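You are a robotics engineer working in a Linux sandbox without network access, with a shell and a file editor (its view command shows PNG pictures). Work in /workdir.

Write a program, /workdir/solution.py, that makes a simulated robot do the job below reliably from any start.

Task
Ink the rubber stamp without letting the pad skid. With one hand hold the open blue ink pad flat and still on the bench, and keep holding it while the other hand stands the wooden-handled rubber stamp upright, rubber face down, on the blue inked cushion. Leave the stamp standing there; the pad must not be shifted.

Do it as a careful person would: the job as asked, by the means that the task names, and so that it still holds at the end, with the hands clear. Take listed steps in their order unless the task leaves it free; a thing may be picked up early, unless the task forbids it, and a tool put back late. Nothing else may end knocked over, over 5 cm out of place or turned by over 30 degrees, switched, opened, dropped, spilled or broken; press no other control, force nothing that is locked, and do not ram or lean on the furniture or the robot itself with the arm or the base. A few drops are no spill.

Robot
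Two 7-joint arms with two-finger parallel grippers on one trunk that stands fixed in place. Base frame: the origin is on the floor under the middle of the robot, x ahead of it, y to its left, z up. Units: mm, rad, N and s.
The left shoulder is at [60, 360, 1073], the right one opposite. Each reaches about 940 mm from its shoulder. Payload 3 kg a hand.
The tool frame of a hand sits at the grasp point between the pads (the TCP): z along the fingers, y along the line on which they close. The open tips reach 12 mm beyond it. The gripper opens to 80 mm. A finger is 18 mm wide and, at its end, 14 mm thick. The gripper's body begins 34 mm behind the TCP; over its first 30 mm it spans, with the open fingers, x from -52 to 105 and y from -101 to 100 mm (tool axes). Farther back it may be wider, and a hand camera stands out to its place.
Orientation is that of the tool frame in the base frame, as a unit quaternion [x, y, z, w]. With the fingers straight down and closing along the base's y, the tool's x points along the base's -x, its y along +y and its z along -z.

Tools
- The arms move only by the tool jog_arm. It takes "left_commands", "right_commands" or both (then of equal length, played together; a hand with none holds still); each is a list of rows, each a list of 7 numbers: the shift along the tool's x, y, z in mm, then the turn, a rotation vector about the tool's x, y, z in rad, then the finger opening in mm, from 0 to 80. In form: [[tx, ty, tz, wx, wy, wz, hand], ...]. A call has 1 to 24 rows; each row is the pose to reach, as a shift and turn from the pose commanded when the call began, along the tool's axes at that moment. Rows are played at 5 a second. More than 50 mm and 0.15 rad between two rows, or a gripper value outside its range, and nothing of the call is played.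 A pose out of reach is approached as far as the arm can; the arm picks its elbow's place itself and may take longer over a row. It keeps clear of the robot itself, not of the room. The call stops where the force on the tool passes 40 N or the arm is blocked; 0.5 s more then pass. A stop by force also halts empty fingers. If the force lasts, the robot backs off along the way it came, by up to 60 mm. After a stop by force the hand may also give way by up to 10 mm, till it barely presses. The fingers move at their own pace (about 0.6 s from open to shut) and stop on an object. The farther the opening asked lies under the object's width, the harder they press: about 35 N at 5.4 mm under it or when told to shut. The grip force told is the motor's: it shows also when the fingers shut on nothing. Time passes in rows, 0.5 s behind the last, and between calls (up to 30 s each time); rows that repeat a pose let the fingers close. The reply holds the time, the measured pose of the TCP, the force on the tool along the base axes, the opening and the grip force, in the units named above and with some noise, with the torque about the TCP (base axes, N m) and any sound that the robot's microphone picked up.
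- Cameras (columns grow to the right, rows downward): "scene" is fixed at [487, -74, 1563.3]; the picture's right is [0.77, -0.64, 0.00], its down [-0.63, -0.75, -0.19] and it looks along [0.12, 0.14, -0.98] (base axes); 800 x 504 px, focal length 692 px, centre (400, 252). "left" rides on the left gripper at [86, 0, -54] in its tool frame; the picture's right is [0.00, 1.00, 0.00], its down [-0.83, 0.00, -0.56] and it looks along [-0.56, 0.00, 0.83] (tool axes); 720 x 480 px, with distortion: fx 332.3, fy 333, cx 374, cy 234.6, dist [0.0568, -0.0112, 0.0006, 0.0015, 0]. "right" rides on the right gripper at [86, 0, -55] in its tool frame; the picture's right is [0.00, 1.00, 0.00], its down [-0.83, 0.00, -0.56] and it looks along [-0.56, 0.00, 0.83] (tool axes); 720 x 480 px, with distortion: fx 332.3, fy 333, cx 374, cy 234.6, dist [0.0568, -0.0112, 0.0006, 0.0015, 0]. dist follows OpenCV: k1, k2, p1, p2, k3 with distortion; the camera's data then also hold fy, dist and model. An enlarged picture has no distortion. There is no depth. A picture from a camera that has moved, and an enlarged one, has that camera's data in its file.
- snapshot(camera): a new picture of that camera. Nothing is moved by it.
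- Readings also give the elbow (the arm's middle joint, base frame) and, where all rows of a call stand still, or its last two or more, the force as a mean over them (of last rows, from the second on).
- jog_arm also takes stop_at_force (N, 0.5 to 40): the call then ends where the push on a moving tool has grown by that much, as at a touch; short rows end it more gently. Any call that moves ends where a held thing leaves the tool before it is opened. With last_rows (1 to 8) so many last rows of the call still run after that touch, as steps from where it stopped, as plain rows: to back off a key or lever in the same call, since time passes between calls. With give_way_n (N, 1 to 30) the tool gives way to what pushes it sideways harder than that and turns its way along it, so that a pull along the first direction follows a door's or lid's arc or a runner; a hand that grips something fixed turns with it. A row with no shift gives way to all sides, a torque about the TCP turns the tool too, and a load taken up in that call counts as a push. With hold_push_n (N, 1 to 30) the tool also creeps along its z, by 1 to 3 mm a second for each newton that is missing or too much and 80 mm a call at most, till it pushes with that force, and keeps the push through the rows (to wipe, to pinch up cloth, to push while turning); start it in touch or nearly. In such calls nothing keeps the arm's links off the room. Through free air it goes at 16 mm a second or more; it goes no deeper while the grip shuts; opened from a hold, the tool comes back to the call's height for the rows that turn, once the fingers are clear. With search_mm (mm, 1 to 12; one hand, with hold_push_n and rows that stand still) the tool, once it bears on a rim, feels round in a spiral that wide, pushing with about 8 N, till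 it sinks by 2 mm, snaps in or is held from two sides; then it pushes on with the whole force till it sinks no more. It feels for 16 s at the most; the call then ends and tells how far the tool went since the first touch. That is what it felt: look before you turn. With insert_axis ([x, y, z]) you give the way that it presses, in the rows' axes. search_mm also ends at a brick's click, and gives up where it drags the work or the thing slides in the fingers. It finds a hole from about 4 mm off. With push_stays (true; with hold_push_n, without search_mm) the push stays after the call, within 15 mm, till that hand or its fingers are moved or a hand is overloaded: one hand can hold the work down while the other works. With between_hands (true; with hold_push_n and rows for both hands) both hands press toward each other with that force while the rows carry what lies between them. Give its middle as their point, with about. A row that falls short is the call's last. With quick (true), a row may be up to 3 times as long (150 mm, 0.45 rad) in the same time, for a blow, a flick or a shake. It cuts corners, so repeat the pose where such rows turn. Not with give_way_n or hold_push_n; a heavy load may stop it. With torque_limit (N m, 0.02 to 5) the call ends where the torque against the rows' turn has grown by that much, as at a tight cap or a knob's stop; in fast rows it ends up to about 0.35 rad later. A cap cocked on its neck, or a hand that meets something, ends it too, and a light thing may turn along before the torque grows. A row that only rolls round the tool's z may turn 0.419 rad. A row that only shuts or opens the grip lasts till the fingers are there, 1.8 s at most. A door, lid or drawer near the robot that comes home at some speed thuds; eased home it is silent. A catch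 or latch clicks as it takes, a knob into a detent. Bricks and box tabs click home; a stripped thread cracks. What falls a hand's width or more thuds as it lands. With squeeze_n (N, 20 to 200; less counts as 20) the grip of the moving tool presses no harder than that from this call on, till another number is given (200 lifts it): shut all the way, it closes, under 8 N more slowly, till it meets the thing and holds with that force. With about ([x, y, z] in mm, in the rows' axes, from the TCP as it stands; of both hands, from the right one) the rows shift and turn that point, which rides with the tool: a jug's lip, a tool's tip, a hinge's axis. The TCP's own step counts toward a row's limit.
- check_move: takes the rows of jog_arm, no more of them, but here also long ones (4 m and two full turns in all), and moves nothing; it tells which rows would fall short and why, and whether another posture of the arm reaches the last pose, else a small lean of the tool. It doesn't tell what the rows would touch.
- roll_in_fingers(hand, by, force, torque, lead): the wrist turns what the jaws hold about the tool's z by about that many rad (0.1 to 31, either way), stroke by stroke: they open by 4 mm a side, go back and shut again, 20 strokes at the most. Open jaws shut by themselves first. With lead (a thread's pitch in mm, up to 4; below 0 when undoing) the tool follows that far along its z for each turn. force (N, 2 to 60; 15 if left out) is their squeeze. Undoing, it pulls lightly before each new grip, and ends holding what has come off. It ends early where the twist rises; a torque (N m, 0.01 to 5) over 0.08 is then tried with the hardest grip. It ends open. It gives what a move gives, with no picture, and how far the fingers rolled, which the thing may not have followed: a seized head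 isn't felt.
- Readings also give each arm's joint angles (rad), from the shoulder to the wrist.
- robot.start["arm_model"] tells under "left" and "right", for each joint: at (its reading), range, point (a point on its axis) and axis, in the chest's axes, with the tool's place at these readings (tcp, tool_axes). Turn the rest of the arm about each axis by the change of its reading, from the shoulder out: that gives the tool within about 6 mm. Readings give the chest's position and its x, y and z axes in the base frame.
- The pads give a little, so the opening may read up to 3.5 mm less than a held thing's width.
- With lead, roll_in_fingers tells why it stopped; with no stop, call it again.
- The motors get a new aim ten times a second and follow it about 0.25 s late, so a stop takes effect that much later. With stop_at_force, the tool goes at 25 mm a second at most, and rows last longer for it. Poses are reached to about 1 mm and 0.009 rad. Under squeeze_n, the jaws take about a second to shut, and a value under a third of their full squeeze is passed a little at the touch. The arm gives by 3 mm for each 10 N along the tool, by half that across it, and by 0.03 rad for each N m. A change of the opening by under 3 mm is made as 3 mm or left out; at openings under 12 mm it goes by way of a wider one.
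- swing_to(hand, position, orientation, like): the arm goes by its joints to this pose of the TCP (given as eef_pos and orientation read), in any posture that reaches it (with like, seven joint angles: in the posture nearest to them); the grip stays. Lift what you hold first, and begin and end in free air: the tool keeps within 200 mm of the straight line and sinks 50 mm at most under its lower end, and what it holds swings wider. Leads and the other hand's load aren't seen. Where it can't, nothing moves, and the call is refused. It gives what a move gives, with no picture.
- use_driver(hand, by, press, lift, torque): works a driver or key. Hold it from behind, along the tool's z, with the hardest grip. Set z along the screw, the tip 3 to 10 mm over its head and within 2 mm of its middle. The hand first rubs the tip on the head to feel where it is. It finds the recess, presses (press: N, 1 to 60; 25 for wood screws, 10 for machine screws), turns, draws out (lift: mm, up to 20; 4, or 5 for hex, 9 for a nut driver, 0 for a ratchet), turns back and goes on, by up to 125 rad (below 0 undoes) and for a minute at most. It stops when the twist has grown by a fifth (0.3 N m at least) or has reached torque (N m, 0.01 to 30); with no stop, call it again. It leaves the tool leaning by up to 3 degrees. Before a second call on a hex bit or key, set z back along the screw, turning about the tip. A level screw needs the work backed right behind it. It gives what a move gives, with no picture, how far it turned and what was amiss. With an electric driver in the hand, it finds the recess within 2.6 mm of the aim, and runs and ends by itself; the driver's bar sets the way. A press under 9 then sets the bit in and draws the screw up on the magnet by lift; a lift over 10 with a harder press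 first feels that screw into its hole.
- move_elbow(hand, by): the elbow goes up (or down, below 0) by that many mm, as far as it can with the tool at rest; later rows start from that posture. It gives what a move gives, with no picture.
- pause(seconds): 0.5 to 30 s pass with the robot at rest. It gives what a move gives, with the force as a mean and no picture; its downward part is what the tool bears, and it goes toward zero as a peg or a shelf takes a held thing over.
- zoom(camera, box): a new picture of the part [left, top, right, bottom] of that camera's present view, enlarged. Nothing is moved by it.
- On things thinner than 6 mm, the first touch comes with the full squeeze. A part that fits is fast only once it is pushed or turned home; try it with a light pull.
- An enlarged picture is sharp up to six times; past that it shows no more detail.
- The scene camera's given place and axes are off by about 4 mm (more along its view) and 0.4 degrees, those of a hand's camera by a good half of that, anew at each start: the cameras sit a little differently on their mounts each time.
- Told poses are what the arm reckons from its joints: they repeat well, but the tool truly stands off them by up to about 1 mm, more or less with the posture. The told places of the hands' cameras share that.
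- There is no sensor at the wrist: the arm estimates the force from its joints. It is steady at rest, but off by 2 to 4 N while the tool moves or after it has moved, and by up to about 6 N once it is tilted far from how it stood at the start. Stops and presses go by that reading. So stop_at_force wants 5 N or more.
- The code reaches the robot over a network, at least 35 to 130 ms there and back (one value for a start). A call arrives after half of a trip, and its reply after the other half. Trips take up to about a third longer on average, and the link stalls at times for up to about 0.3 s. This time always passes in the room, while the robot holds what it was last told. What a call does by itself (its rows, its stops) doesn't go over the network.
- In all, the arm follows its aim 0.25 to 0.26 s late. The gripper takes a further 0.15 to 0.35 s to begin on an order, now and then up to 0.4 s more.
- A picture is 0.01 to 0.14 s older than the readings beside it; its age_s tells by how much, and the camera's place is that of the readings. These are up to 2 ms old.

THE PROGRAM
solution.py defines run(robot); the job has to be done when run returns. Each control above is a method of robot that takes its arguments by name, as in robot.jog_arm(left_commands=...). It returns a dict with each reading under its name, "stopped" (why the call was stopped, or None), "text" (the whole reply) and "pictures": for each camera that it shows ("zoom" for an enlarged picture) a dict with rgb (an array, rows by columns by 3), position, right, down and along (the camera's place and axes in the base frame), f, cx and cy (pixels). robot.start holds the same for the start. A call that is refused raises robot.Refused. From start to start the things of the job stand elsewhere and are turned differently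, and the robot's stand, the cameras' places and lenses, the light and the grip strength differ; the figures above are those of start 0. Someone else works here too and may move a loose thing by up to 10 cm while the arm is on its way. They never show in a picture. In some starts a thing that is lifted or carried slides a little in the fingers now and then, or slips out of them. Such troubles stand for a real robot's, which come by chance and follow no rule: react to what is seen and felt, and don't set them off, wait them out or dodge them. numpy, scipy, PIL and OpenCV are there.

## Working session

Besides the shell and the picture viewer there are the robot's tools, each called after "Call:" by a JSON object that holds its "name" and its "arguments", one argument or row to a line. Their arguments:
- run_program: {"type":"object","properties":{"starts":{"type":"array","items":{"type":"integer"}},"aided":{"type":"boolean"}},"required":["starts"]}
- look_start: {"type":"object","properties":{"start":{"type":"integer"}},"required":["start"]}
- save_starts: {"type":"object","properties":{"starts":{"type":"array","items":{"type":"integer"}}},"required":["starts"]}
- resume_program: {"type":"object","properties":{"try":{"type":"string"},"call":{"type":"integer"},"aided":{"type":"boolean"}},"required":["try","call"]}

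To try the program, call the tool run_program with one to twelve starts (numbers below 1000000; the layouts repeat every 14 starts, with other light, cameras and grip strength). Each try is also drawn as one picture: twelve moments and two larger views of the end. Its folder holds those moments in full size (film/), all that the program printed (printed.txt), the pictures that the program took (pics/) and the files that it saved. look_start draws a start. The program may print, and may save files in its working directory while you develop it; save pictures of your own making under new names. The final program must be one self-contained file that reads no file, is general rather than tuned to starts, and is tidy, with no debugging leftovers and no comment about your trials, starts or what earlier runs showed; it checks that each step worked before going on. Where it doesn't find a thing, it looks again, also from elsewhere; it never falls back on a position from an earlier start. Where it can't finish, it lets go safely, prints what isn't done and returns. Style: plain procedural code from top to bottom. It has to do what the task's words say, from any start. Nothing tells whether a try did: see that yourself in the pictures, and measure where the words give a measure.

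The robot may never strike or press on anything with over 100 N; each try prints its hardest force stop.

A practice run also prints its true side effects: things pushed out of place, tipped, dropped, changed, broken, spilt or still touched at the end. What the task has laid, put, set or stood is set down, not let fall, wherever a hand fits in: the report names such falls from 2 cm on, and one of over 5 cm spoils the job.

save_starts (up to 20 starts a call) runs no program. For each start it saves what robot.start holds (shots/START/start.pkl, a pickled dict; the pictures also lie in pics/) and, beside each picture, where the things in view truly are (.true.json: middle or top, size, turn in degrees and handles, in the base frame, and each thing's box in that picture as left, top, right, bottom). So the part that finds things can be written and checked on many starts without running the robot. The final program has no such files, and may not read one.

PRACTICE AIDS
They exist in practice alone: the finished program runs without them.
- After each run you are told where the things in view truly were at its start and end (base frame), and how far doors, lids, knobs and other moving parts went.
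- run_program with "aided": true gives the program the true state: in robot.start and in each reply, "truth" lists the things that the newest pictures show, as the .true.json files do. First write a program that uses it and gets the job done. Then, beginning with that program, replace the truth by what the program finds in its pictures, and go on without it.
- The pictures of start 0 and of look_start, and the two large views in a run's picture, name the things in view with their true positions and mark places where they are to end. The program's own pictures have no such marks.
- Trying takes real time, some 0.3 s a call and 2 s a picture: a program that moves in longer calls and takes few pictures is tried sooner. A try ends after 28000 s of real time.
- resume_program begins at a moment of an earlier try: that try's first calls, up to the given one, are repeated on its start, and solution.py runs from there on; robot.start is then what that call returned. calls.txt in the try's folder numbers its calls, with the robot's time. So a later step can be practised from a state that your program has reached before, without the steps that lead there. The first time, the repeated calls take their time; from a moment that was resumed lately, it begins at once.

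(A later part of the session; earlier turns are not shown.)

```bash
cd /workdir; cat dev/p2_arm.py dev/p3_plan.py
```

```text
# ---------------------------------------------------------------- the arms' shape and reach

FINGERS_DOWN = np.diag([-1.0, 1.0, -1.0])
YAW_FROM = {"left": np.radians(-245), "right": np.radians(-115)}

# Balls (x, y, z, radius) that wrap the right hand and one shut finger, in the tool frame. The left is mirrored.
HAND_BALLS = np.array(
    [[0, y, -54, 26] for y in range(-80, 81, 20)]
    + [[0, y, -84, 32 - abs(y) / 13] for y in range(-81, 82, 27)]
    + [[-39, y, z, 17] for y in (-11, 11) for z in (-55, -75)]
    + [[95, 0, -65, 24], [68, 0, -78, 13], [46, 0, -87, 13]]
    + [[0, -70, -130, 29], [0, -45, -132, 32], [0, 60, -110, 17], [0, 88, -106, 19]]
    + [[0, 0, z, 48] for z in (-135, -165, -200, -235)], float)
FINGER_BALLS = np.array([[0, 7, 3, 13], [0, 13, -13, 14], [0, 19, -27, 15]], float)
ARM_RADII = np.array([58, 62, 60, 56, 56, 68, 70, 72, 75], float)


def tool_rot(yaw, lean=0.0, roll=0.0):
    """Fingers down, turned by yaw; a positive lean tips the hand back over its camera, a roll tips it sideways."""
    return Rotation.from_euler("ZYX", np.stack(np.broadcast_arrays(yaw, -lean, roll), -1)).as_matrix() @ FINGERS_DOWN


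def tool_angles(hand, rot):
    """Yaw, lean and roll of a tool; the yaw is counted within the span that this wrist can turn."""
    rot = rot @ FINGERS_DOWN
    yaw = YAW_FROM[hand] + (yaw_of(rot) - YAW_FROM[hand]) % (2 * np.pi)
    return np.array([yaw, np.arcsin(rot[..., 2, 0].clip(-1, 1)), np.arctan2(rot[..., 2, 1], rot[..., 2, 2])])


def between(hand, start, end, shares):
    """Poses on the straight way from start to end, turning the way round that the wrist can."""
    first, last = tool_angles(hand, start[1]), tool_angles(hand, end[1])
    return start[0] + np.outer(shares, end[0] - start[0]), tool_rot(*(first + np.outer(shares, last - first)).T)


def read_arm(start, hand):
    model = {key: np.array(value, float) for key, value in start["arm_model"][hand].items()}
    chest, axes = np.array(start["chest position"]), np.array(start["chest axes"])
    return dict(hand=hand, at=model["at"], range=model["range"], axis=model["axis"] @ axes,
                point=chest + model["point"] @ axes, tcp=chest + model["tcp"] @ axes,
                tool=(model["tool_axes"] @ axes).T)


def forward(arm, joints):
    """For rows of joint angles: the tool's positions and rotations, and each joint's point and axis."""
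    rot, shift = np.tile(np.eye(3), (len(joints), 1, 1)), np.zeros((len(joints), 3))
    points, axes = [], []
    for point, axis, change in zip(arm["point"], arm["axis"], (joints - arm["at"]).T):
        points.append(rot @ point + shift)
        axes.append(rot @ axis)
        rot = rot @ Rotation.from_rotvec(change[:, None] * axis).as_matrix()
        shift = points[-1] - rot @ point
    return rot @ arm["tcp"] + shift, rot @ arm["tool"], np.stack(points, 1), np.stack(axes, 1)


def solve_arm(arm, positions, rots):
    """Joint angles for tool poses, and a cost that grows near the arm's limits (inf: out of reach)."""
    low, high = arm["range"].T + [[0.12], [-0.12]]
    low[3] = 0.62
    sight = positions - arm["point"][0]
    bearing = np.arctan2(sight[:, 1], sight[:, 0])
    joints = np.tile([0, 0.8, 0, 1.6, 0, 0.7, 0], (len(positions), 1))
    joints[:, 0] = bearing * np.sign(arm["axis"][0, 2])
    joints[:, 6] = (tool_angles(arm["hand"], rots)[0] - bearing) * np.sign(-arm["axis"][0, 2])
    for _ in range(22):
        joints = joints.clip(low, high)
        position, rot, points, axes = forward(arm, joints)
        error = np.hstack([(positions - position) / 300,
                           Rotation.from_matrix(rots @ rot.transpose(0, 2, 1)).as_rotvec()])
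        rates = np.concatenate([np.cross(axes, position[:, None] - points) / 300, axes], 2)
        pull = (rates @ error[..., None])[..., 0]
        rates[((joints <= low) & (pull < 0)) | ((joints >= high) & (pull > 0))] = 0
        step = (rates @ np.linalg.solve(rates.transpose(0, 2, 1) @ rates + 0.003 * np.eye(6), error[..., None]))[..., 0]
        joints = joints + step / np.maximum(1, np.abs(step).max(1, keepdims=True) / 0.4)
    joints = joints.clip(low, high)
    room = np.minimum(joints - low, high - joints)
    cost = 25 * ((0.35 - room).clip(0) / 0.35).sum(1) + 3 * np.abs(joints[:, 2])
    return joints, np.where(np.linalg.norm(error, axis=1) < 0.006, cost, np.inf)


def arm_balls(arm, joints, opening):
    """Balls that wrap the hand, wrist and forearm at rows of joint angles."""
    position, rot, points, axes = forward(arm, joints)
    mirror, finger = np.sign(arm["axis"][0, 2]), FINGER_BALLS + [0, opening / 2, 0, 0]
    hand = np.vstack([HAND_BALLS * [1, mirror, 1, 1], finger, finger * [1, -1, 1, 1]])
    elbow, wrist, side = points[:, 3], points[:, 4], axes[:, 5] * mirror
    back = axes[:, 4] * np.sign(np.sum(axes[:, 4] * (elbow - wrist), 1, keepdims=True))
    links = [(wrist + position - 207 * rot[:, :, 2]) / 2, wrist, wrist + 72 * side,
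             *(wrist + 72 * side + length * back for length in (70, 140)),
             *(wrist + length * back for length in (210, 280)), (wrist + 300 * back + elbow) / 2, elbow]
    centres = np.hstack([position[:, None] + hand[:, :3] @ rot.transpose(0, 2, 1), np.stack(links, 1)])
    radii = np.broadcast_to(np.concatenate([hand[:, 3], ARM_RADII]), centres.shape[:2])
    return np.dstack([centres, radii])


def gaps(these, those):
    """The least distance between each set of balls in these and each set in those."""
    flat = those.reshape(-1, 4)
    return np.array([(cdist(balls[:, :3], flat[:, :3]) - balls[:, 3:] - flat[:, 3]).min(0)
                     .reshape(len(those), -1).min(1) for balls in these])


def stamp_balls(stamp):
    """Balls that wrap the stamp: one set for each of its places."""
    centres = to_base(stamp, [[-18, 0, 9], [0, 0, 9], [18, 0, 9], [0, 0, 36], KNOB]).reshape(-1, 5, 3)
    return np.dstack([centres, np.tile([21, 18, 21, 12, 17], (len(centres), 1))])


def map_clutter(views, bench, inside, pad, stamp):
    """Points where other things may stand: no camera sees the bench or the floor through them."""
    heights = np.arange(12, 260, 16.0)
    cells = grid(bench + heights)[::2, ::2]
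    taken, free = np.zeros(cells.shape[:3], bool), np.zeros(cells.shape[:3], bool)
    for view in views:
        sight = cells - view["position"]
        landing = cells + sight * (bench - cells[..., 2:]) / sight[..., 2:].clip(None, -1)
        shows = sample(view, view["clear"], cells) > 0.99
        doubt = np.ones((2 * int(0.007 * view["f"]) + 1,) * 2)
        green = sample(view, cv2.erode(view["green"], doubt), cells) > 0.3
        floor = (grid_value(inside, landing) < 10) & (landing[..., 0] < cells[..., 0])
        free |= shows & (green | floor & (sample(view, view["wood"], cells) > 0.5))
        taken |= shows & (sample(view, view["green"], cells) < 0.3)
    taken &= ~free & (inside[::2, ::2, None] > 20)
    taken &= np.any(np.abs(to_local(pad, cells)[..., :2] - [0, LID_MIDDLE / 2]) > [75, 92], -1)
    taken &= np.linalg.norm(cells[..., :2] - to_base(stamp, KNOB / 2)[:2], axis=-1) > 60
    for level in np.flatnonzero(heights > 85):
        taken[..., level] &= ndimage.binary_dilation(
            ndimage.binary_erosion(taken[..., level - 1] & taken[..., level], np.ones((5, 5))), np.ones((5, 5)))
    return cells[taken]


# ---------------------------------------------------------------- planning

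CARRY_HEIGHT = 30.0
TRAVEL_HEIGHT = 125.0
RELEASE_OPENING = 56.0
HOLD_FORCE = 8
MAX_COST = 420.0
PARK = {"left": (np.array([430.0, 450.0, 1050.0]), FINGERS_DOWN),
        "right": (np.array([430.0, -450.0, 1050.0]), FINGERS_DOWN)}
HAND_CORNERS = np.array([[x, y * side, z] for side in (-1, 1) for x, y, z in
                         [(20, 101, -34), (-20, 101, -34), (-52, 21, -44), (100, 14, -48), (114, 14, -67)]], float)

# All grasps of the knob that are considered, as poses of the tool in the stamp's frame.
GRASP_YAWS, GRASP_LEANS, GRASP_ROLLS = combinations(
    CIRCLE, np.radians([-80, -68, -45, -35, -22, -10, 0, 10, 20, 30, 38, 45, 50]), np.radians([-20, 0, 20]))
GRASP_ROTS = tool_rot(GRASP_YAWS, GRASP_LEANS, GRASP_ROLLS)
GRASP_PLACES = KNOB - 4 * UP - 3 * GRASP_ROTS[:, :, 2]

# Where the pad can be held down (x, y, z, cost): on its open lid or, if need be, on an end of its tray.
HOLD_SPOTS = ([(x, LID_MIDDLE + y, LID_FLOOR, 0.1 * np.hypot(x, y)) for x in (-33, 0, 33) for y in (-13, 0, 14)]
              + [(x, y, CUSHION_TOP + 1, 70) for x in (-43, 43) for y in (-20, 0, 20)])


def other(hand):
    return HANDS[hand == "left"]


def tool_pose(job, hand):
    return np.array(job["now"][hand + "_eef_pos"]), Rotation.from_quat(job["now"][hand + "_orientation"]).as_matrix()


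def over_pad(pad, points, margin):
    return np.all(np.abs(to_local(pad, points)[..., :2] - [0, LID_MIDDLE / 2]) < PAD_HALF + margin, -1)


def judge(job, hand, positions, rots, opening):
    """The cost of each tool pose (reach, limits, other things, the bench) and the arm's balls there."""
    joints, cost = solve_arm(job["arms"][hand], positions, rots)
    balls = arm_balls(job["arms"][hand], joints, opening)
    room = (job["clutter"].query(balls[..., :3], distance_upper_bound=110)[0] - balls[..., 3]).min(1)
    corners = positions[:, None] + HAND_CORNERS @ rots.transpose(0, 2, 1)
    lows = np.hstack([corners[..., 2] - 10 * over_pad(job["pad"], corners, 5),
                      np.where(balls[..., 3] > 45, balls[..., 2] - balls[..., 3] - 10, np.inf)])
    tips = positions[:, 2] + 12 * rots[:, 2, 2] - (opening / 2 + 7) * np.abs(rots[:, 2, 1])
    clearance = np.minimum(lows.min(1), tips + 12) - job["bench"]
    cost += (25 - room).clip(0) + 4 * (5 - room).clip(0) + 5 * (15 - clearance).clip(0)
    return np.where(clearance < 8, np.inf, cost), balls


def judge_way(job, hand, poses, opening):
    legs = [between(hand, a, b, np.linspace(0, 1, 7)) for a, b in zip(poses, poses[1:])]
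    cost, balls = judge(job, hand, *map(np.concatenate, zip(*legs)), opening)
    return cost.max(), balls


def gap_cost(gap):
    return (35 - gap).clip(0) + 4 * (18 - gap).clip(0) + 200 * (5 - gap).clip(0)


def trail_cost(job, places):
    """The cost of carrying the stamp to places on the bench, by the length and by what stands near the way."""
    start = job["stamp"][0]
    room = job["clutter"].query(np.linspace(start + CARRY_HEIGHT * UP, places, 12))[0].min(0)
    return 2 * (45 - room).clip(0) + 0.04 * np.linalg.norm(places - start, axis=-1)


def cheapest(options):
    return sorted((option for option in options if option["cost"] < MAX_COST), key=lambda option: option["cost"])


def approach(pick):
    return [shifted(pick, TRAVEL_HEIGHT * UP), shifted(pick, 18 * UP - 45 * pick[1][:, 2])]


def lifted(stamp, grasp):
    """The tool's pose with the stamp lifted; a lying stamp goes higher, so that its block can swing down."""
    return shifted(compose(stamp, grasp), CARRY_HEIGHT * (1 + 0.6 * np.sin(tilt_of(stamp[1]))) * UP)


def leaving(pose, aside):
    """The way of the open hand off the knob, and then out from beside the other hand."""
    backed = shifted(pose, -42 * pose[1][:, 2])
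    return [backed, shifted(backed, 0.3 * aside + 25 * UP), shifted(backed, aside + 70 * UP)]


def judge_picks(job, hand):
    """The cost of each grasp of the stamp where it is; of a stamp in the hand, only its present grasp counts."""
    if job["carrier"]:
        likeness = np.sum(GRASP_ROTS * job["grasp"][1], (1, 2))
        return np.where((likeness == likeness.max()) & (hand == job["carrier"]), 0, np.inf)
    rots = job["stamp"][1] @ GRASP_ROTS
    cost = judge(job, hand, to_base(job["stamp"], GRASP_PLACES), rots, 80)[0]
    cost[np.abs(rots[:, 2, 1]) > 0.36] = np.inf
    return cost + 2 * np.abs(tool_angles(hand, rots)[0])


def judge_fetch(job, hand, grasp):
    """The cost of the hand's way to the stamp, with the other hand parked."""
    if job["carrier"]:
        return 0.0
    pick = compose(job["stamp"], grasp)
    cost, balls = judge_way(job, hand, [tool_pose(job, hand), *approach(pick), pick], 80)
    return 0.5 * cost + gap_cost(gaps(job["parked"][other(hand)], balls).min() - 10)


def list_grasps(job, hand, pick_costs):
    """Ways to take the stamp by its knob and stand it on the cushion, the cheapest first."""
    pad, options = job["pad"], []
    pick_yaws, set_yaws = (tool_angles(hand, pose[1] @ GRASP_ROTS)[0] for pose in (job["stamp"], pad))
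    for along in (-10, 0, 10):
        middle = np.array([along, 0, CUSHION_TOP])
        set_costs, balls = judge(job, hand, to_base(pad, middle + GRASP_PLACES), pad[1] @ GRASP_ROTS, RELEASE_OPENING)
        set_costs += 25 * GRASP_LEANS ** 2 + 200 * GRASP_ROLLS ** 2 + 0.8 * abs(along)
        for i in np.flatnonzero(set_costs < MAX_COST):
            twists = GRASP_YAWS[i] - GRASP_YAWS
            askew = np.abs(np.sin(twists))
            costs = pick_costs + 4 * np.abs(pick_yaws - set_yaws[i]) + 70 * askew
            costs[(askew > 0.3) | (GRASP_LEANS != GRASP_LEANS[i]) | (GRASP_ROLLS != GRASP_ROLLS[i])] = np.inf
            k = costs.argmin()
            options.append(dict(cost=costs[k] + set_costs[i], grasp=(GRASP_PLACES[k], GRASP_ROTS[k]),
                                goal=(middle, turn("z", twists[k])), balls=balls[i]))
    return cheapest(options)


def list_holds(job, hand):
    """Ways to press the shut fingertips on the pad, the cheapest first."""
    pad = job["pad"]
    spots, yaws, leans, rolls = combinations(
        HOLD_SPOTS, CIRCLE, np.radians([-45, -40, -30, -15, 2, 15, 24, 28]), np.radians([-12, 0, 12]))
    rots = tool_rot(yaws, leans, rolls)
    places = spots[:, :3] + np.outer(np.abs(rots[:, 2, :2]) @ [7, 12], UP) - 12 * rots[:, :, 2]
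    costs, balls = judge(job, hand, to_base(pad, places), pad[1] @ rots, 0)
    costs += spots[:, 3] + 25 * leans ** 2 + 300 * rolls ** 2 + 2 * np.abs(tool_angles(hand, pad[1] @ rots)[0])
    costs += 8 * (8 - grid_value(job["inside"], to_base(pad, spots[:, :3]))).clip(0)
    return cheapest(dict(cost=costs[i], hold=(places[i], rots[i]), balls=balls[i]) for i in range(len(costs)))


def pair_costs(job, grasps, holds):
    """The cost of each grasp with each hold, by the room that the holding hand leaves to the stamp and its hand."""
    hold_balls = np.array([hold["balls"] for hold in holds])
    stamps = np.vstack([stamp_balls(compose(job["pad"], grasp["goal"])) for grasp in grasps])
    room = np.minimum(gaps([grasp["balls"] for grasp in grasps], hold_balls), gaps(stamps, hold_balls) + 6)
    return gap_cost(room) + np.add.outer([grasp["cost"] for grasp in grasps], [hold["cost"] for hold in holds])


def list_pairs(job, stamper, pick_costs):
    """Grasps and holds that fit side by side at the pad: the best of a sample, bettered by turns."""
    grasps = list_grasps(job, stamper, pick_costs)[:1200]
    holds = list_holds(job, other(stamper))[:3000] if grasps else []
    if not holds:
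        return []
    some_grasps, some_holds = grasps[::1 + len(grasps) // 150], holds[::1 + len(holds) // 350]
    seeds, pairs = [some_grasps[i] for i in np.argsort(pair_costs(job, some_grasps, some_holds).min(1))[:8]], {}
    for _ in range(2):
        partners = np.unique(pair_costs(job, seeds, holds).argmin(1))
        costs = pair_costs(job, grasps, [holds[j] for j in partners])
        for column, j in enumerate(partners):
            for i in np.argsort(costs[:, column])[:3]:
                pairs[i, j] = dict(grasps[i], cost=costs[i, column], hold=holds[j]["hold"],
                                   stamper=stamper, holder=other(stamper))
        seeds = [grasps[i] for i in np.unique(costs.argmin(0))]
    return list(pairs.values())


def add_ways(job, plan):
    """Choose where the stamp waits beside the pad while the other hand comes, and add the cost of all ways."""
    stamper, holder, pad = plan["stamper"], plan["holder"], job["pad"]
    hold, goal = compose(pad, plan["hold"]), compose(pad, plan["goal"])
    start, down = lifted(job["stamp"], plan["grasp"]), compose(goal, plan["grasp"])
    over = shifted(down, (CARRY_HEIGHT - CUSHION_TOP) * UP)
    come_cost, come = judge_way(job, holder, [PARK[holder], shifted(hold, TRAVEL_HEIGHT * UP), hold], 0)
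    common = plan["cost"] + 0.5 * come_cost + judge_fetch(job, stamper, plan["grasp"])
    best = dict(plan, cost=np.inf)
    for angle, distance in zip(*combinations(CIRCLE[::2], (120, 170))):
        aside = distance * np.array([np.cos(angle), np.sin(angle), 0])
        foot = goal[0] + aside
        if over_pad(pad, foot, 45) or grid_value(job["inside"], foot) < 40 or common > MAX_COST:
            continue
        carry_cost, carry = judge_way(job, stamper, [start, shifted(over, aside), over], KNOB_WIDTH)
        leave_cost, leave = judge_way(job, stamper, [down, *leaving(down, aside), PARK[stamper]], RELEASE_OPENING)
        passing = min(gaps(come[-1:], carry[7:]).min(), gaps(come[-1:], leave).min(),
                      gaps(stamp_balls((np.linspace(foot, goal[0], 7)[:, None], goal[1])), come[-1:]).min() + 6)
        cost = (common + 0.5 * max(carry_cost, leave_cost) + trail_cost(job, foot) + 0.04 * distance
                + gap_cost(min(gaps(carry[7:8], come).min(), gaps(job["parked"][holder], carry).min()) - 10)
                + 0.5 * gap_cost(passing))
        if cost < best["cost"]:
            best = dict(plan, cost=cost, aside=aside)
    return best


def list_plans(job):
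    plans = []
    for pair in cheapest(pair for hand in HANDS for pair in list_pairs(job, hand, judge_picks(job, hand)))[:25]:
        if len(plans) >= 5 and pair["cost"] + 15 > min(plan["cost"] for plan in plans):
            break
        plans.append(add_ways(job, pair))
    return cheapest(plans)


def list_restands(job, wanted):
    """Ways to stand the stamp on a bare part of the bench, such that the wanted pair's grasp can be taken there."""
    spots = grid([job["bench"]])[::6, ::6, 0][job["bare"][::6, ::6] > 48]
    spots, turns = combinations(spots[~over_pad(job["pad"], spots, 70)], turn("z", CIRCLE[:, None]))
    if not len(spots):
        return []

    def judge_spots(hand, grasp):
        return judge(job, hand, spots + turns @ grasp[0], turns @ grasp[1], 80)[0]

    spot_costs = trail_cost(job, spots) + 0.04 * np.linalg.norm(spots - job["pad"][0], axis=1)
    if wanted:
        spot_costs += judge_spots(wanted["stamper"], wanted["grasp"]).clip(0, 150)
    spots, turns, spot_costs = (values[np.argsort(spot_costs)[:500]] for values in (spots, turns, spot_costs))
    options = []
    for hand in HANDS:
        pick_costs = judge_picks(job, hand) + 25 * GRASP_LEANS ** 2 + 200 * GRASP_ROLLS ** 2
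        for k in [k for k in np.argsort(pick_costs)[:10] if pick_costs[k] < MAX_COST]:
            grasp = GRASP_PLACES[k], GRASP_ROTS[k]
            start = lifted(job["stamp"], grasp)
            costs = spot_costs + judge_spots(hand, grasp)
            costs += 4 * np.abs(tool_angles(hand, turns @ grasp[1])[0] - tool_angles(hand, start[1])[0])
            goal = spots[costs.argmin()], turns[costs.argmin()]
            carry_cost, carry = judge_way(job, hand, [start, lifted(goal, grasp)], KNOB_WIDTH)
            cost = pick_costs[k] + costs.min() + 0.5 * carry_cost + judge_fetch(job, hand, grasp)
            cost += gap_cost(gaps(job["parked"][other(hand)], carry).min() - 10)
            options.append(dict(cost=cost, stamper=hand, grasp=grasp, goal=goal))
    return cheapest(options)
```

```bash
cd /workdir; cat dev/p4_run.py; cat dev/dbg.py
```

```text
# ---------------------------------------------------------------- moving

class Setback(Exception):
    """A step didn't work as it should; the job is begun anew."""


def as_rows(origin, poses, opening):
    return [[*to_local(origin, position).tolist(), *Rotation.from_matrix(origin[1].T @ rot).as_rotvec().tolist(),
             float(opening)] for position, rot in poses]


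def jog(job, hand, poses, opening, **options):
    """Play the poses as rows of one call; tells why the call was stopped, if it was."""
    job["now"] = job["robot"].jog_arm(**{hand + "_commands": as_rows(tool_pose(job, hand), poses, opening)}, **options)
    if job["carrier"] and job["now"][job["carrier"] + "_gripper_width"] < 0.6 * KNOB_WIDTH:
        job["carrier"] = None
        raise Setback("the stamp isn't between the fingers")
    return job["now"]["stopped"]


def move(job, hand, poses, opening, step=36.0, **options):
    """Go through the poses on straight legs of step mm a row, and check that the hand has arrived."""
    way = []
    for start, end in zip([tool_pose(job, hand), *poses], poses):
        swing = np.abs(tool_angles(hand, end[1]) - tool_angles(hand, start[1])).sum()
        count = int(max(np.linalg.norm(end[0] - start[0]) / step, swing / min(0.12, step / 200))) + 1
        way += zip(*between(hand, start, end, np.arange(1, count + 1) / count))
    for first in range(0, len(way), 24):
        part = way[first:first + 24]
        stopped = jog(job, hand, part, opening, **options)
        position, rot = tool_pose(job, hand)
        if np.linalg.norm(position - part[-1][0]) > 10 or angle_between(rot, part[-1][1]) > 0.06:
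            raise Setback(f"the {hand} hand didn't get where it should ({stopped or 'it fell short'})")


def set_fingers(job, hand, opening):
    jog(job, hand, [tool_pose(job, hand)] * 3, opening)


def lower_to_touch(job, hand, level):
    """Lower the shut hand slowly till it meets something near level; a stop higher up counts only if it repeats."""
    for _ in range(4):
        pose = tool_pose(job, hand)
        before = pose[0][2] - level
        stopped = jog(job, hand, [shifted(pose, -z * UP) for z in np.linspace(0, before + 12, 15)[1:]], 0,
                      stop_at_force=5)
        height = tool_pose(job, hand)[0][2] - level
        if not stopped or height < 5 or before - 1 < height < 14:
            return bool(stopped)
    return False


def park(job, hand):
    """Take an empty hand straight up from whatever it is near, and then back beside the trunk."""
    pose = tool_pose(job, hand)
    if job["bench"] is not None and pose[0][2] < job["bench"] + TRAVEL_HEIGHT:
        opening = np.clip(job["now"][hand + "_gripper_width"], 0, 80)
        move(job, hand, [shifted(pose, 20 * UP), shifted(pose, TRAVEL_HEIGHT * UP)], opening, step=24)
    if np.linalg.norm(pose[0] - PARK[hand][0]) > 10:
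        move(job, hand, [PARK[hand]], 80)


def park_empty_hands(job):
    for hand in sorted(HANDS, key=lambda hand: -tool_pose(job, hand)[0][2]):
        if hand != job["carrier"]:
            park(job, hand)


# ---------------------------------------------------------------- looking

CAMERAS = ("scene", *HANDS)
LOOKOUTS = [(520, 220, 0.0), (700, 260, 0.0), (560, 330, 0.9)]


def as_view(job, picture):
    return read_view(picture, np.vstack([arm_balls(job["arms"][hand], np.array([job["now"][hand + "_joint angles"]]),
                                                   job["now"][hand + "_gripper_width"])[0] for hand in HANDS]))


def look(job, camera):
    return as_view(job, job["robot"].snapshot(camera=camera)["pictures"][camera])


def look_around(job):
    """Yield all views so far: first with the empty hands parked, then from one lookout after another."""
    park_empty_hands(job)
    views = [look(job, camera) for camera in CAMERAS]
    yield views
    for x, y, yaw in () if job["carrier"] else LOOKOUTS:
        for hand, side in zip(HANDS, (1, -1)):
            move(job, hand, [(np.array([x, side * y, PARK[hand][0][2]]), tool_rot(side * yaw))], 80)
        views += [look(job, hand) for hand in HANDS]
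        yield views


def survey(job, views):
    """Find the pad, the stamp, the bench and what else stands on it; False if pad or stamp doesn't show."""
    pads = [pad for pad in (find_pad(view, job["bench"]) for view in views) if pad is not None]
    if job["carrier"]:
        stamp = compose(tool_pose(job, job["carrier"]), inverse(job["grasp"]))
        job.update(bare=map_bench(views, job["bench"])[1], stamp=shifted(stamp, -CARRY_HEIGHT * UP))
    elif pads:
        bench = job["bench"] if job["bench"] is not None else np.median([pad[0][2] for pad in pads])
        inside, bare = map_bench(views, bench)
        stamp = find_stamp(views, bench, inside)
        if stamp is None:
            return False
        job.update(bench=bench, inside=inside, bare=bare, stamp=stamp,
                   clutter=cKDTree(map_clutter(views, bench, inside, pads[0], stamp)))
    if pads:
        job["pad"] = np.append(pads[0][0][:2], job["bench"]), pads[0][1]
    return bool(pads)


def cushion_in_sight(view, pad):
    """The share of the cushion that neither robot nor stamp hides, less for a view from low down."""
    spots = to_base(pad, [[x, y, CUSHION_TOP] for x in range(-50, 51, 10) for y in range(-30, 31, 10)])
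    sight = view["position"] - spots
    shows = sample(view, view["clear"] * (1 - view["wood"]), spots) > 0.5
    return np.mean(shows * sight[:, 2] / np.linalg.norm(sight, axis=1))


def match_pad(view, pad):
    return fit_shape(view, "blue", CUSHION_SHAPE, pad, [4, 4, 3, 0, 0, 0.05], size=200, must_show=0.3)


def check_pad(job, hand):
    """Measure the pad again from a hand, this one first; the far scene camera serves only to bear it out."""
    missed = False
    for camera in (hand, other(hand), "scene"):
        view = look(job, camera)
        sight = cushion_in_sight(view, job["pad"])
        if sight > 0.3:
            pad, contrast = match_pad(view, job["pad"])
            if contrast > 0.7 and np.linalg.norm((pad[0] - job["pad"][0])[:2]) < 20:
                if camera != "scene":
                    job["pad"] = np.append(pad[0][:2], job["bench"]), pad[1]
                return
            missed |= sight > 0.45
    if missed:
        raise Setback("the pad isn't where it was")


def check_grasp(job):
    """Measure how the stamp sits in the fingers, where it may have slid."""
    view, tool = look(job, job["carrier"]), tool_pose(job, job["carrier"])
    stamp, contrast = fit_shape(view, "wood", STAMP_SHAPE, compose(tool, inverse(job["grasp"])),
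                                [3, 3, 3, 0.08, 0.08, 0.08], KNOB, size=150, must_show=0.5)
    if contrast > 0.6:
        job["grasp"] = compose(inverse(stamp), tool)


# ---------------------------------------------------------------- the steps of the job

def within_reach(job, plan):
    """Ask the robot whether both arms can go the plan's ways."""
    stamper, holder = plan["stamper"], plan["holder"]
    pick, hold = compose(job["stamp"], plan["grasp"]), compose(job["pad"], plan["hold"])
    down = compose(compose(job["pad"], plan["goal"]), plan["grasp"])
    wait = shifted(down, plan["aside"] + CARRY_HEIGHT * UP)
    keys = {stamper: [tool_pose(job, stamper), shifted(pick, TRAVEL_HEIGHT * UP), pick, wait, wait, wait, down],
            holder: [PARK[holder]] * 4 + [shifted(hold, TRAVEL_HEIGHT * UP), hold, hold]}
    commands = {}
    for hand, poses in keys.items():
        origin = tool_pose(job, hand)
        legs = [between(hand, a, b, [1 / 3, 2 / 3, 1]) for a, b in zip([origin, *poses], poses)]
        commands[hand + "_commands"] = as_rows(origin, [pose for leg in legs for pose in zip(*leg)],
                                               KNOB_WIDTH if hand == stamper else 0)
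    return "fall short" not in job["robot"].check_move(**commands)["text"]


def choose_plan(job):
    """The cheapest plan, or None. Where the stamp's present place makes it hard, the plan is to restand it first."""
    plan = next((plan for plan in list_plans(job)[:8] if within_reach(job, plan)), None)
    if plan is None or (plan["cost"] > 140 and job["restands"] < 2):
        pairs = cheapest(pair for hand in HANDS for pair in list_pairs(job, hand, np.zeros(len(GRASP_ROTS))))
        if pairs and (plan is None or pairs[0]["cost"] + 100 < plan["cost"]):
            return next(iter(list_restands(job, pairs[0])), plan)
    return plan


def pick_up_stamp(job, hand, grasp):
    park(job, other(hand))
    move(job, hand, approach(compose(job["stamp"], grasp)), 80)
    for least_contrast, farthest in ((0.6, 35), (0.55, 14)):
        stamp, contrast = fit_shape(look(job, hand), "wood", STAMP_SHAPE, job["stamp"], [5, 5, 5, 0, 0, 0.12],
                                    KNOB, size=150, must_show=0.7)
        if contrast < least_contrast or np.linalg.norm(stamp[0] - job["stamp"][0]) > farthest:
            raise Setback("the stamp isn't where it was")
        job["stamp"] = stamp
        move(job, hand, [compose(stamp, grasp)], 80, step=10, stop_at_force=9)
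    if tilt_of(stamp[1]) < 0.5 and not over_pad(job["pad"], stamp[0], 30):
        job["bench"] = job["pad"][0][2] = stamp[0][2]
    set_fingers(job, hand, 0)
    job.update(carrier=hand, grasp=compose(inverse(stamp), tool_pose(job, hand)))
    move(job, hand, [lifted(stamp, job["grasp"])], 0, step=10)


def let_go(job):
    hand, job["carrier"] = job["carrier"], None
    set_fingers(job, hand, RELEASE_OPENING)
    if job["now"][hand + "_gripper_width"] < KNOB_WIDTH + 12:
        set_fingers(job, hand, 80)


def stand_on_bench(job, plan):
    """Stand the stamp on a bare part of the bench, where it can be taken with a better grasp."""
    hand = plan["stamper"]
    if not job["carrier"]:
        pick_up_stamp(job, hand, plan["grasp"])
    for _ in range(2):
        move(job, hand, [lifted(plan["goal"], job["grasp"])], 0, step=20)
        check_grasp(job)
    if not lower_to_touch(job, hand, compose(plan["goal"], job["grasp"])[0][2]):
        raise Setback("the stamp didn't meet the bench")
    let_go(job)
    job["restands"] += 1


def hold_pad(job, plan):
    hand = plan["holder"]
    for height in (TRAVEL_HEIGHT, 45):
        move(job, hand, [shifted(compose(job["pad"], plan["hold"]), height * UP)], 80)
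        check_pad(job, hand)
    hold = compose(job["pad"], plan["hold"])
    set_fingers(job, hand, 0)
    move(job, hand, [shifted(hold, 22 * UP)], 0, step=12)
    if not lower_to_touch(job, hand, hold[0][2]):
        raise Setback("the fingers didn't meet the pad")
    tool = tool_pose(job, hand)
    jog(job, hand, [tool] * 8, 0, hold_push_n=HOLD_FORCE, push_stays=True, insert_axis=(-UP @ tool[1]).tolist())


def stand_on_cushion(job, plan):
    """Bring the stamp's face over the cushion, aim again from there and set it down while the pad is held."""
    hand = plan["stamper"]
    for _ in range(2):
        check_grasp(job)
        if angle_between(job["grasp"][1], plan["grasp"][1]) > 0.22:
            raise Setback("the stamp has turned in the fingers")
        check_pad(job, hand)
        goal = compose(job["pad"], plan["goal"])
        rot = goal[1] @ plan["grasp"][1]
        down = goal[0] - rot @ inverse(job["grasp"])[0], rot
        move(job, hand, [shifted(down, (CARRY_HEIGHT - CUSHION_TOP) * UP)], 0, step=16)
    if job["now"][plan["holder"] + "_wrist_force"][2] < HOLD_FORCE / 2:
        raise Setback("the pad isn't held")
    if not lower_to_touch(job, hand, down[0][2]):
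        raise Setback("the stamp didn't meet the cushion")
    let_go(job)


def ink_stamp(job, plan):
    """Fetch the stamp, hold the pad, stand the stamp on it; whatever happens, the hands part in due order."""
    stamper, holder = plan["stamper"], plan["holder"]
    if not job["carrier"]:
        pick_up_stamp(job, stamper, plan["grasp"])
    down = compose(compose(job["pad"], plan["goal"]), plan["grasp"])
    over = shifted(down, (CARRY_HEIGHT - CUSHION_TOP) * UP)
    move(job, stamper, [shifted(over, plan["aside"])], 0, step=24)
    try:
        hold_pad(job, plan)
        try:
            stand_on_cushion(job, plan)
        finally:
            pose = tool_pose(job, stamper)
            if job["carrier"]:
                move(job, stamper, [(np.append(pose[0][:2], over[0][2]), pose[1]), shifted(over, plan["aside"])], 0,
                     step=16)
            else:
                move(job, stamper, leaving(pose, down[0] + plan["aside"] - pose[0]), RELEASE_OPENING, step=16)
                park(job, stamper)
    finally:
        park(job, holder)


def stamp_stands_on_cushion(job, plan):
    for views in look_around(job):
        view = max(views, key=lambda view: cushion_in_sight(view, job["pad"]))
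        if cushion_in_sight(view, job["pad"]) > 0.45:
            break
    pad, pad_contrast = match_pad(view, job["pad"])
    stamp, stamp_contrast = fit_shape(view, "wood", STAMP_SHAPE, compose(pad, plan["goal"]), [4, 4, 0, 0, 0, 0.1],
                                      size=150)
    face = to_local(pad, to_base(stamp, FACE))[:, :2]
    return min(pad_contrast, stamp_contrast) > 0.7 and np.all(np.abs(face) < CUSHION_HALF)


def free_hands(job):
    """Set a held stamp down, on a bare place if one is in reach, and park both hands."""
    for plan in list_restands(job, None)[:1] if job["carrier"] else ():
        stand_on_bench(job, plan)
    if job["carrier"]:
        lower_to_touch(job, job["carrier"], job["bench"] + KNOB_WIDTH / 2)
        let_go(job)
    park_empty_hands(job)


def run(robot):
    arms = {hand: read_arm(robot.start, hand) for hand in HANDS}
    job = dict(robot=robot, now=robot.start, arms=arms, bench=None, carrier=None, restands=0)
    job["parked"] = {hand: arm_balls(arms[hand], solve_arm(arms[hand], *(part[None] for part in PARK[hand]))[0], 80)
                     for hand in HANDS}
    found = survey(job, [as_view(job, robot.start["pictures"][camera]) for camera in CAMERAS])
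    for attempt in range(8):
        try:
            if not (found and attempt == 0) and not any(survey(job, views) for views in look_around(job)):
                free_hands(job)
                raise Setback("the pad or the stamp isn't to be seen")
            plan = choose_plan(job)
            if plan is None:
                print("There is no way for both hands to work at the pad, as things lie.")
                break
            if "hold" not in plan:
                stand_on_bench(job, plan)
                continue
            ink_stamp(job, plan)
            if not stamp_stands_on_cushion(job, plan):
                raise Setback("the stamp doesn't stand on the cushion")
            print("Done: the stamp stands on the cushion.")
            return
        except (Setback, robot.Refused) as setback:
            print("Setback:", setback)
    try:
        free_hands(job)
    except (Setback, robot.Refused) as setback:
        print("Setback:", setback)
    print("Not done: the stamp has not been stood on the cushion of the held pad.")

# ---- development wrappers
_T={}
import builtins as _b
def print(*a):
    with open('log.txt','a') as f: _b.print(*a,file=f)
    s=str(a[0])
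    if not s.startswith(('[','    fit','STATE','PLAN')): _b.print(*a)
np.set_printoptions(suppress=True)
def _truth():
    t=_T.get('truth') or []
    st=[a for a in t if a['name']=='rubber stamp']; top=[a for a in t if a['name']=='ink pad' and 'top' in a]
    return (st[0] if st else None),(top[0] if top else None)
class _Proxy:
    def __init__(s,r): s.r=r; s.start=r.start; s.Refused=r.Refused; s.n=0; _T['truth']=r.start.get('truth')
    def __getattr__(s,name):
        f=getattr(s.r,name)
        def g(**kw):
            r=f(**kw); s.n+=1
            if r.get('truth') and r.get('pictures'): _T['truth']=r['truth']
            if name=='check_move': print(f'[{s.n}] check:',r['text'][:300])
            elif name in('jog_arm','pause'):
                hs=[h for h in HANDS if h+'_commands' in kw] or HANDS
                o={k:v for k,v in kw.items() if 'commands' not in k and k!='insert_axis'}
                for h in hs: print(f"[{s.n}] {r['time']:.1f} {h[0]} n{len(kw.get(h+'_commands',[]))} {r[h+'_eef_pos']} F{r[h+'_wrist_force']} w{r[h+'_gripper_width']} g{r[h+'_grip_force']}",o or '',(r['stopped'] or '')[:75], ('| other F%s press %s'%(r[other(h)+'_wrist_force'],r.get(other(h)+'_still pressing with')) if r.get(other(h)+'_still pressing with') else ''), {k:v for k,v in r.items() if 'sound' in k or 'heard' in k} or '')
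            return r
        return g
_look=look
def look(job,camera):
    v=_look(job,camera); v['name']=camera; v['truth']=_T.get('truth'); return v
_fit=fit_shape
def fit_shape(view,colour,shape,pose,free,*a,**k):
    p,c=_fit(view,colour,shape,pose,free,*a,**k)
    if k.get('size',0)>=150:
        if view.get('truth'): _T['truth']=view['truth']
        st,top=_truth(); e=''
        if colour=='wood':
            if st: e='err %s yaw %.0f true tilt %s'%((to_base(p,[0,0,39])-st['centre']).round(1),(np.degrees(yaw_of(p[1]))-st['yaw']+90)%180-90,st['tilt'])
        else:
            e='sight %.2f '%cushion_in_sight(view,pose)
            if top: e+='err %s yaw %.1f'%((p[0]+14*UP-top['top']).round(1),(np.degrees(yaw_of(p[1]))-top['yaw']+90)%180-90)
        _T['n']=_T.get('n',0)+1
        print('    fit%02d'%_T['n'],view.get('name',''),colour,p[0].round(1),'yaw %.0f tilt %.1f c %.2f'%(np.degrees(yaw_of(p[1])),np.degrees(tilt_of(p[1])),c),'moved',(p[0]-pose[0]).round(1),e)
        im=view['rgb'].copy()
        for part in shape: cv2.polylines(im,[cv2.convexHull(np.int32(project(view,to_base(p,part))*16))],True,(255,0,255),1,cv2.LINE_AA,4)
        cv2.imwrite('fit%02d.jpg'%_T['n'],im[...,::-1])
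    return p,c
_choose=choose_plan
def choose_plan(job):
    P=_choose(job); A=lambda h,R:np.degrees(tool_angles(h,R)).round()
    print('STATE pad',job['pad'][0].round(),round(np.degrees(yaw_of(job['pad'][1]))),'stamp',job['stamp'][0].round(),'tilt',round(np.degrees(tilt_of(job['stamp'][1]))),'carrier',job['carrier'])
    if P is None: print('PLAN none'); return P
    if 'hold' not in P:
        S=P['stamper']; print('PLAN restand',S,'cost %.0f'%P['cost'],'pick',A(S,job['stamp'][1]@P['grasp'][1]),'set',A(S,P['goal'][1]@P['grasp'][1]),'at',P['goal'][0].round()); return P
    S,H=P['stamper'],P['holder']
    print('PLAN',S,'cost %.0f'%P['cost'],'pick',A(S,job['stamp'][1]@P['grasp'][1]),'set',A(S,job['pad'][1]@P['goal'][1]@P['grasp'][1]),'hold',A(H,job['pad'][1]@P['hold'][1]),P['hold'][0].round(),'goal',P['goal'][0],'aside',P['aside'].round(),'bench %.1f'%job['bench'])
    return P
_run=run
def run(robot): _run(_Proxy(robot))
MODE=None
_ink=ink_stamp
def ink_stamp(job,plan):
    if MODE=='drop' and not _T.get('dropped'):
        _T['dropped']=1; h=plan['stamper']
        rng=np.random.default_rng(int(abs(job['pad'][0][0]*1000))%10000)
        pick_up_stamp(job,h,plan['grasp'])
        down = compose(compose(job["pad"], plan["goal"]), plan["grasp"]); wait=shifted(down,plan['aside']+16*UP)
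        for _ in range(50):
            P,R=between(h,tool_pose(job,h),wait,[rng.uniform(.3,1)]); st=compose((P[0],R[0]),inverse(job['grasp']))
            a=rng.choice([0,np.pi])+rng.uniform(-.6,.6); ax=st[1]@[np.cos(a),np.sin(a),0]
            R2=Rotation.from_rotvec(ax*0.6).as_matrix()@R[0]
            if judge(job,h,P,R2[None],80)[0][0]<60: break
        move(job,h,[(P[0],R[0]),(P[0],R2)],0,step=24)
        job['carrier']=None; set_fingers(job,h,80)
        raise Setback('test drop')
    return _ink(job,plan)
```

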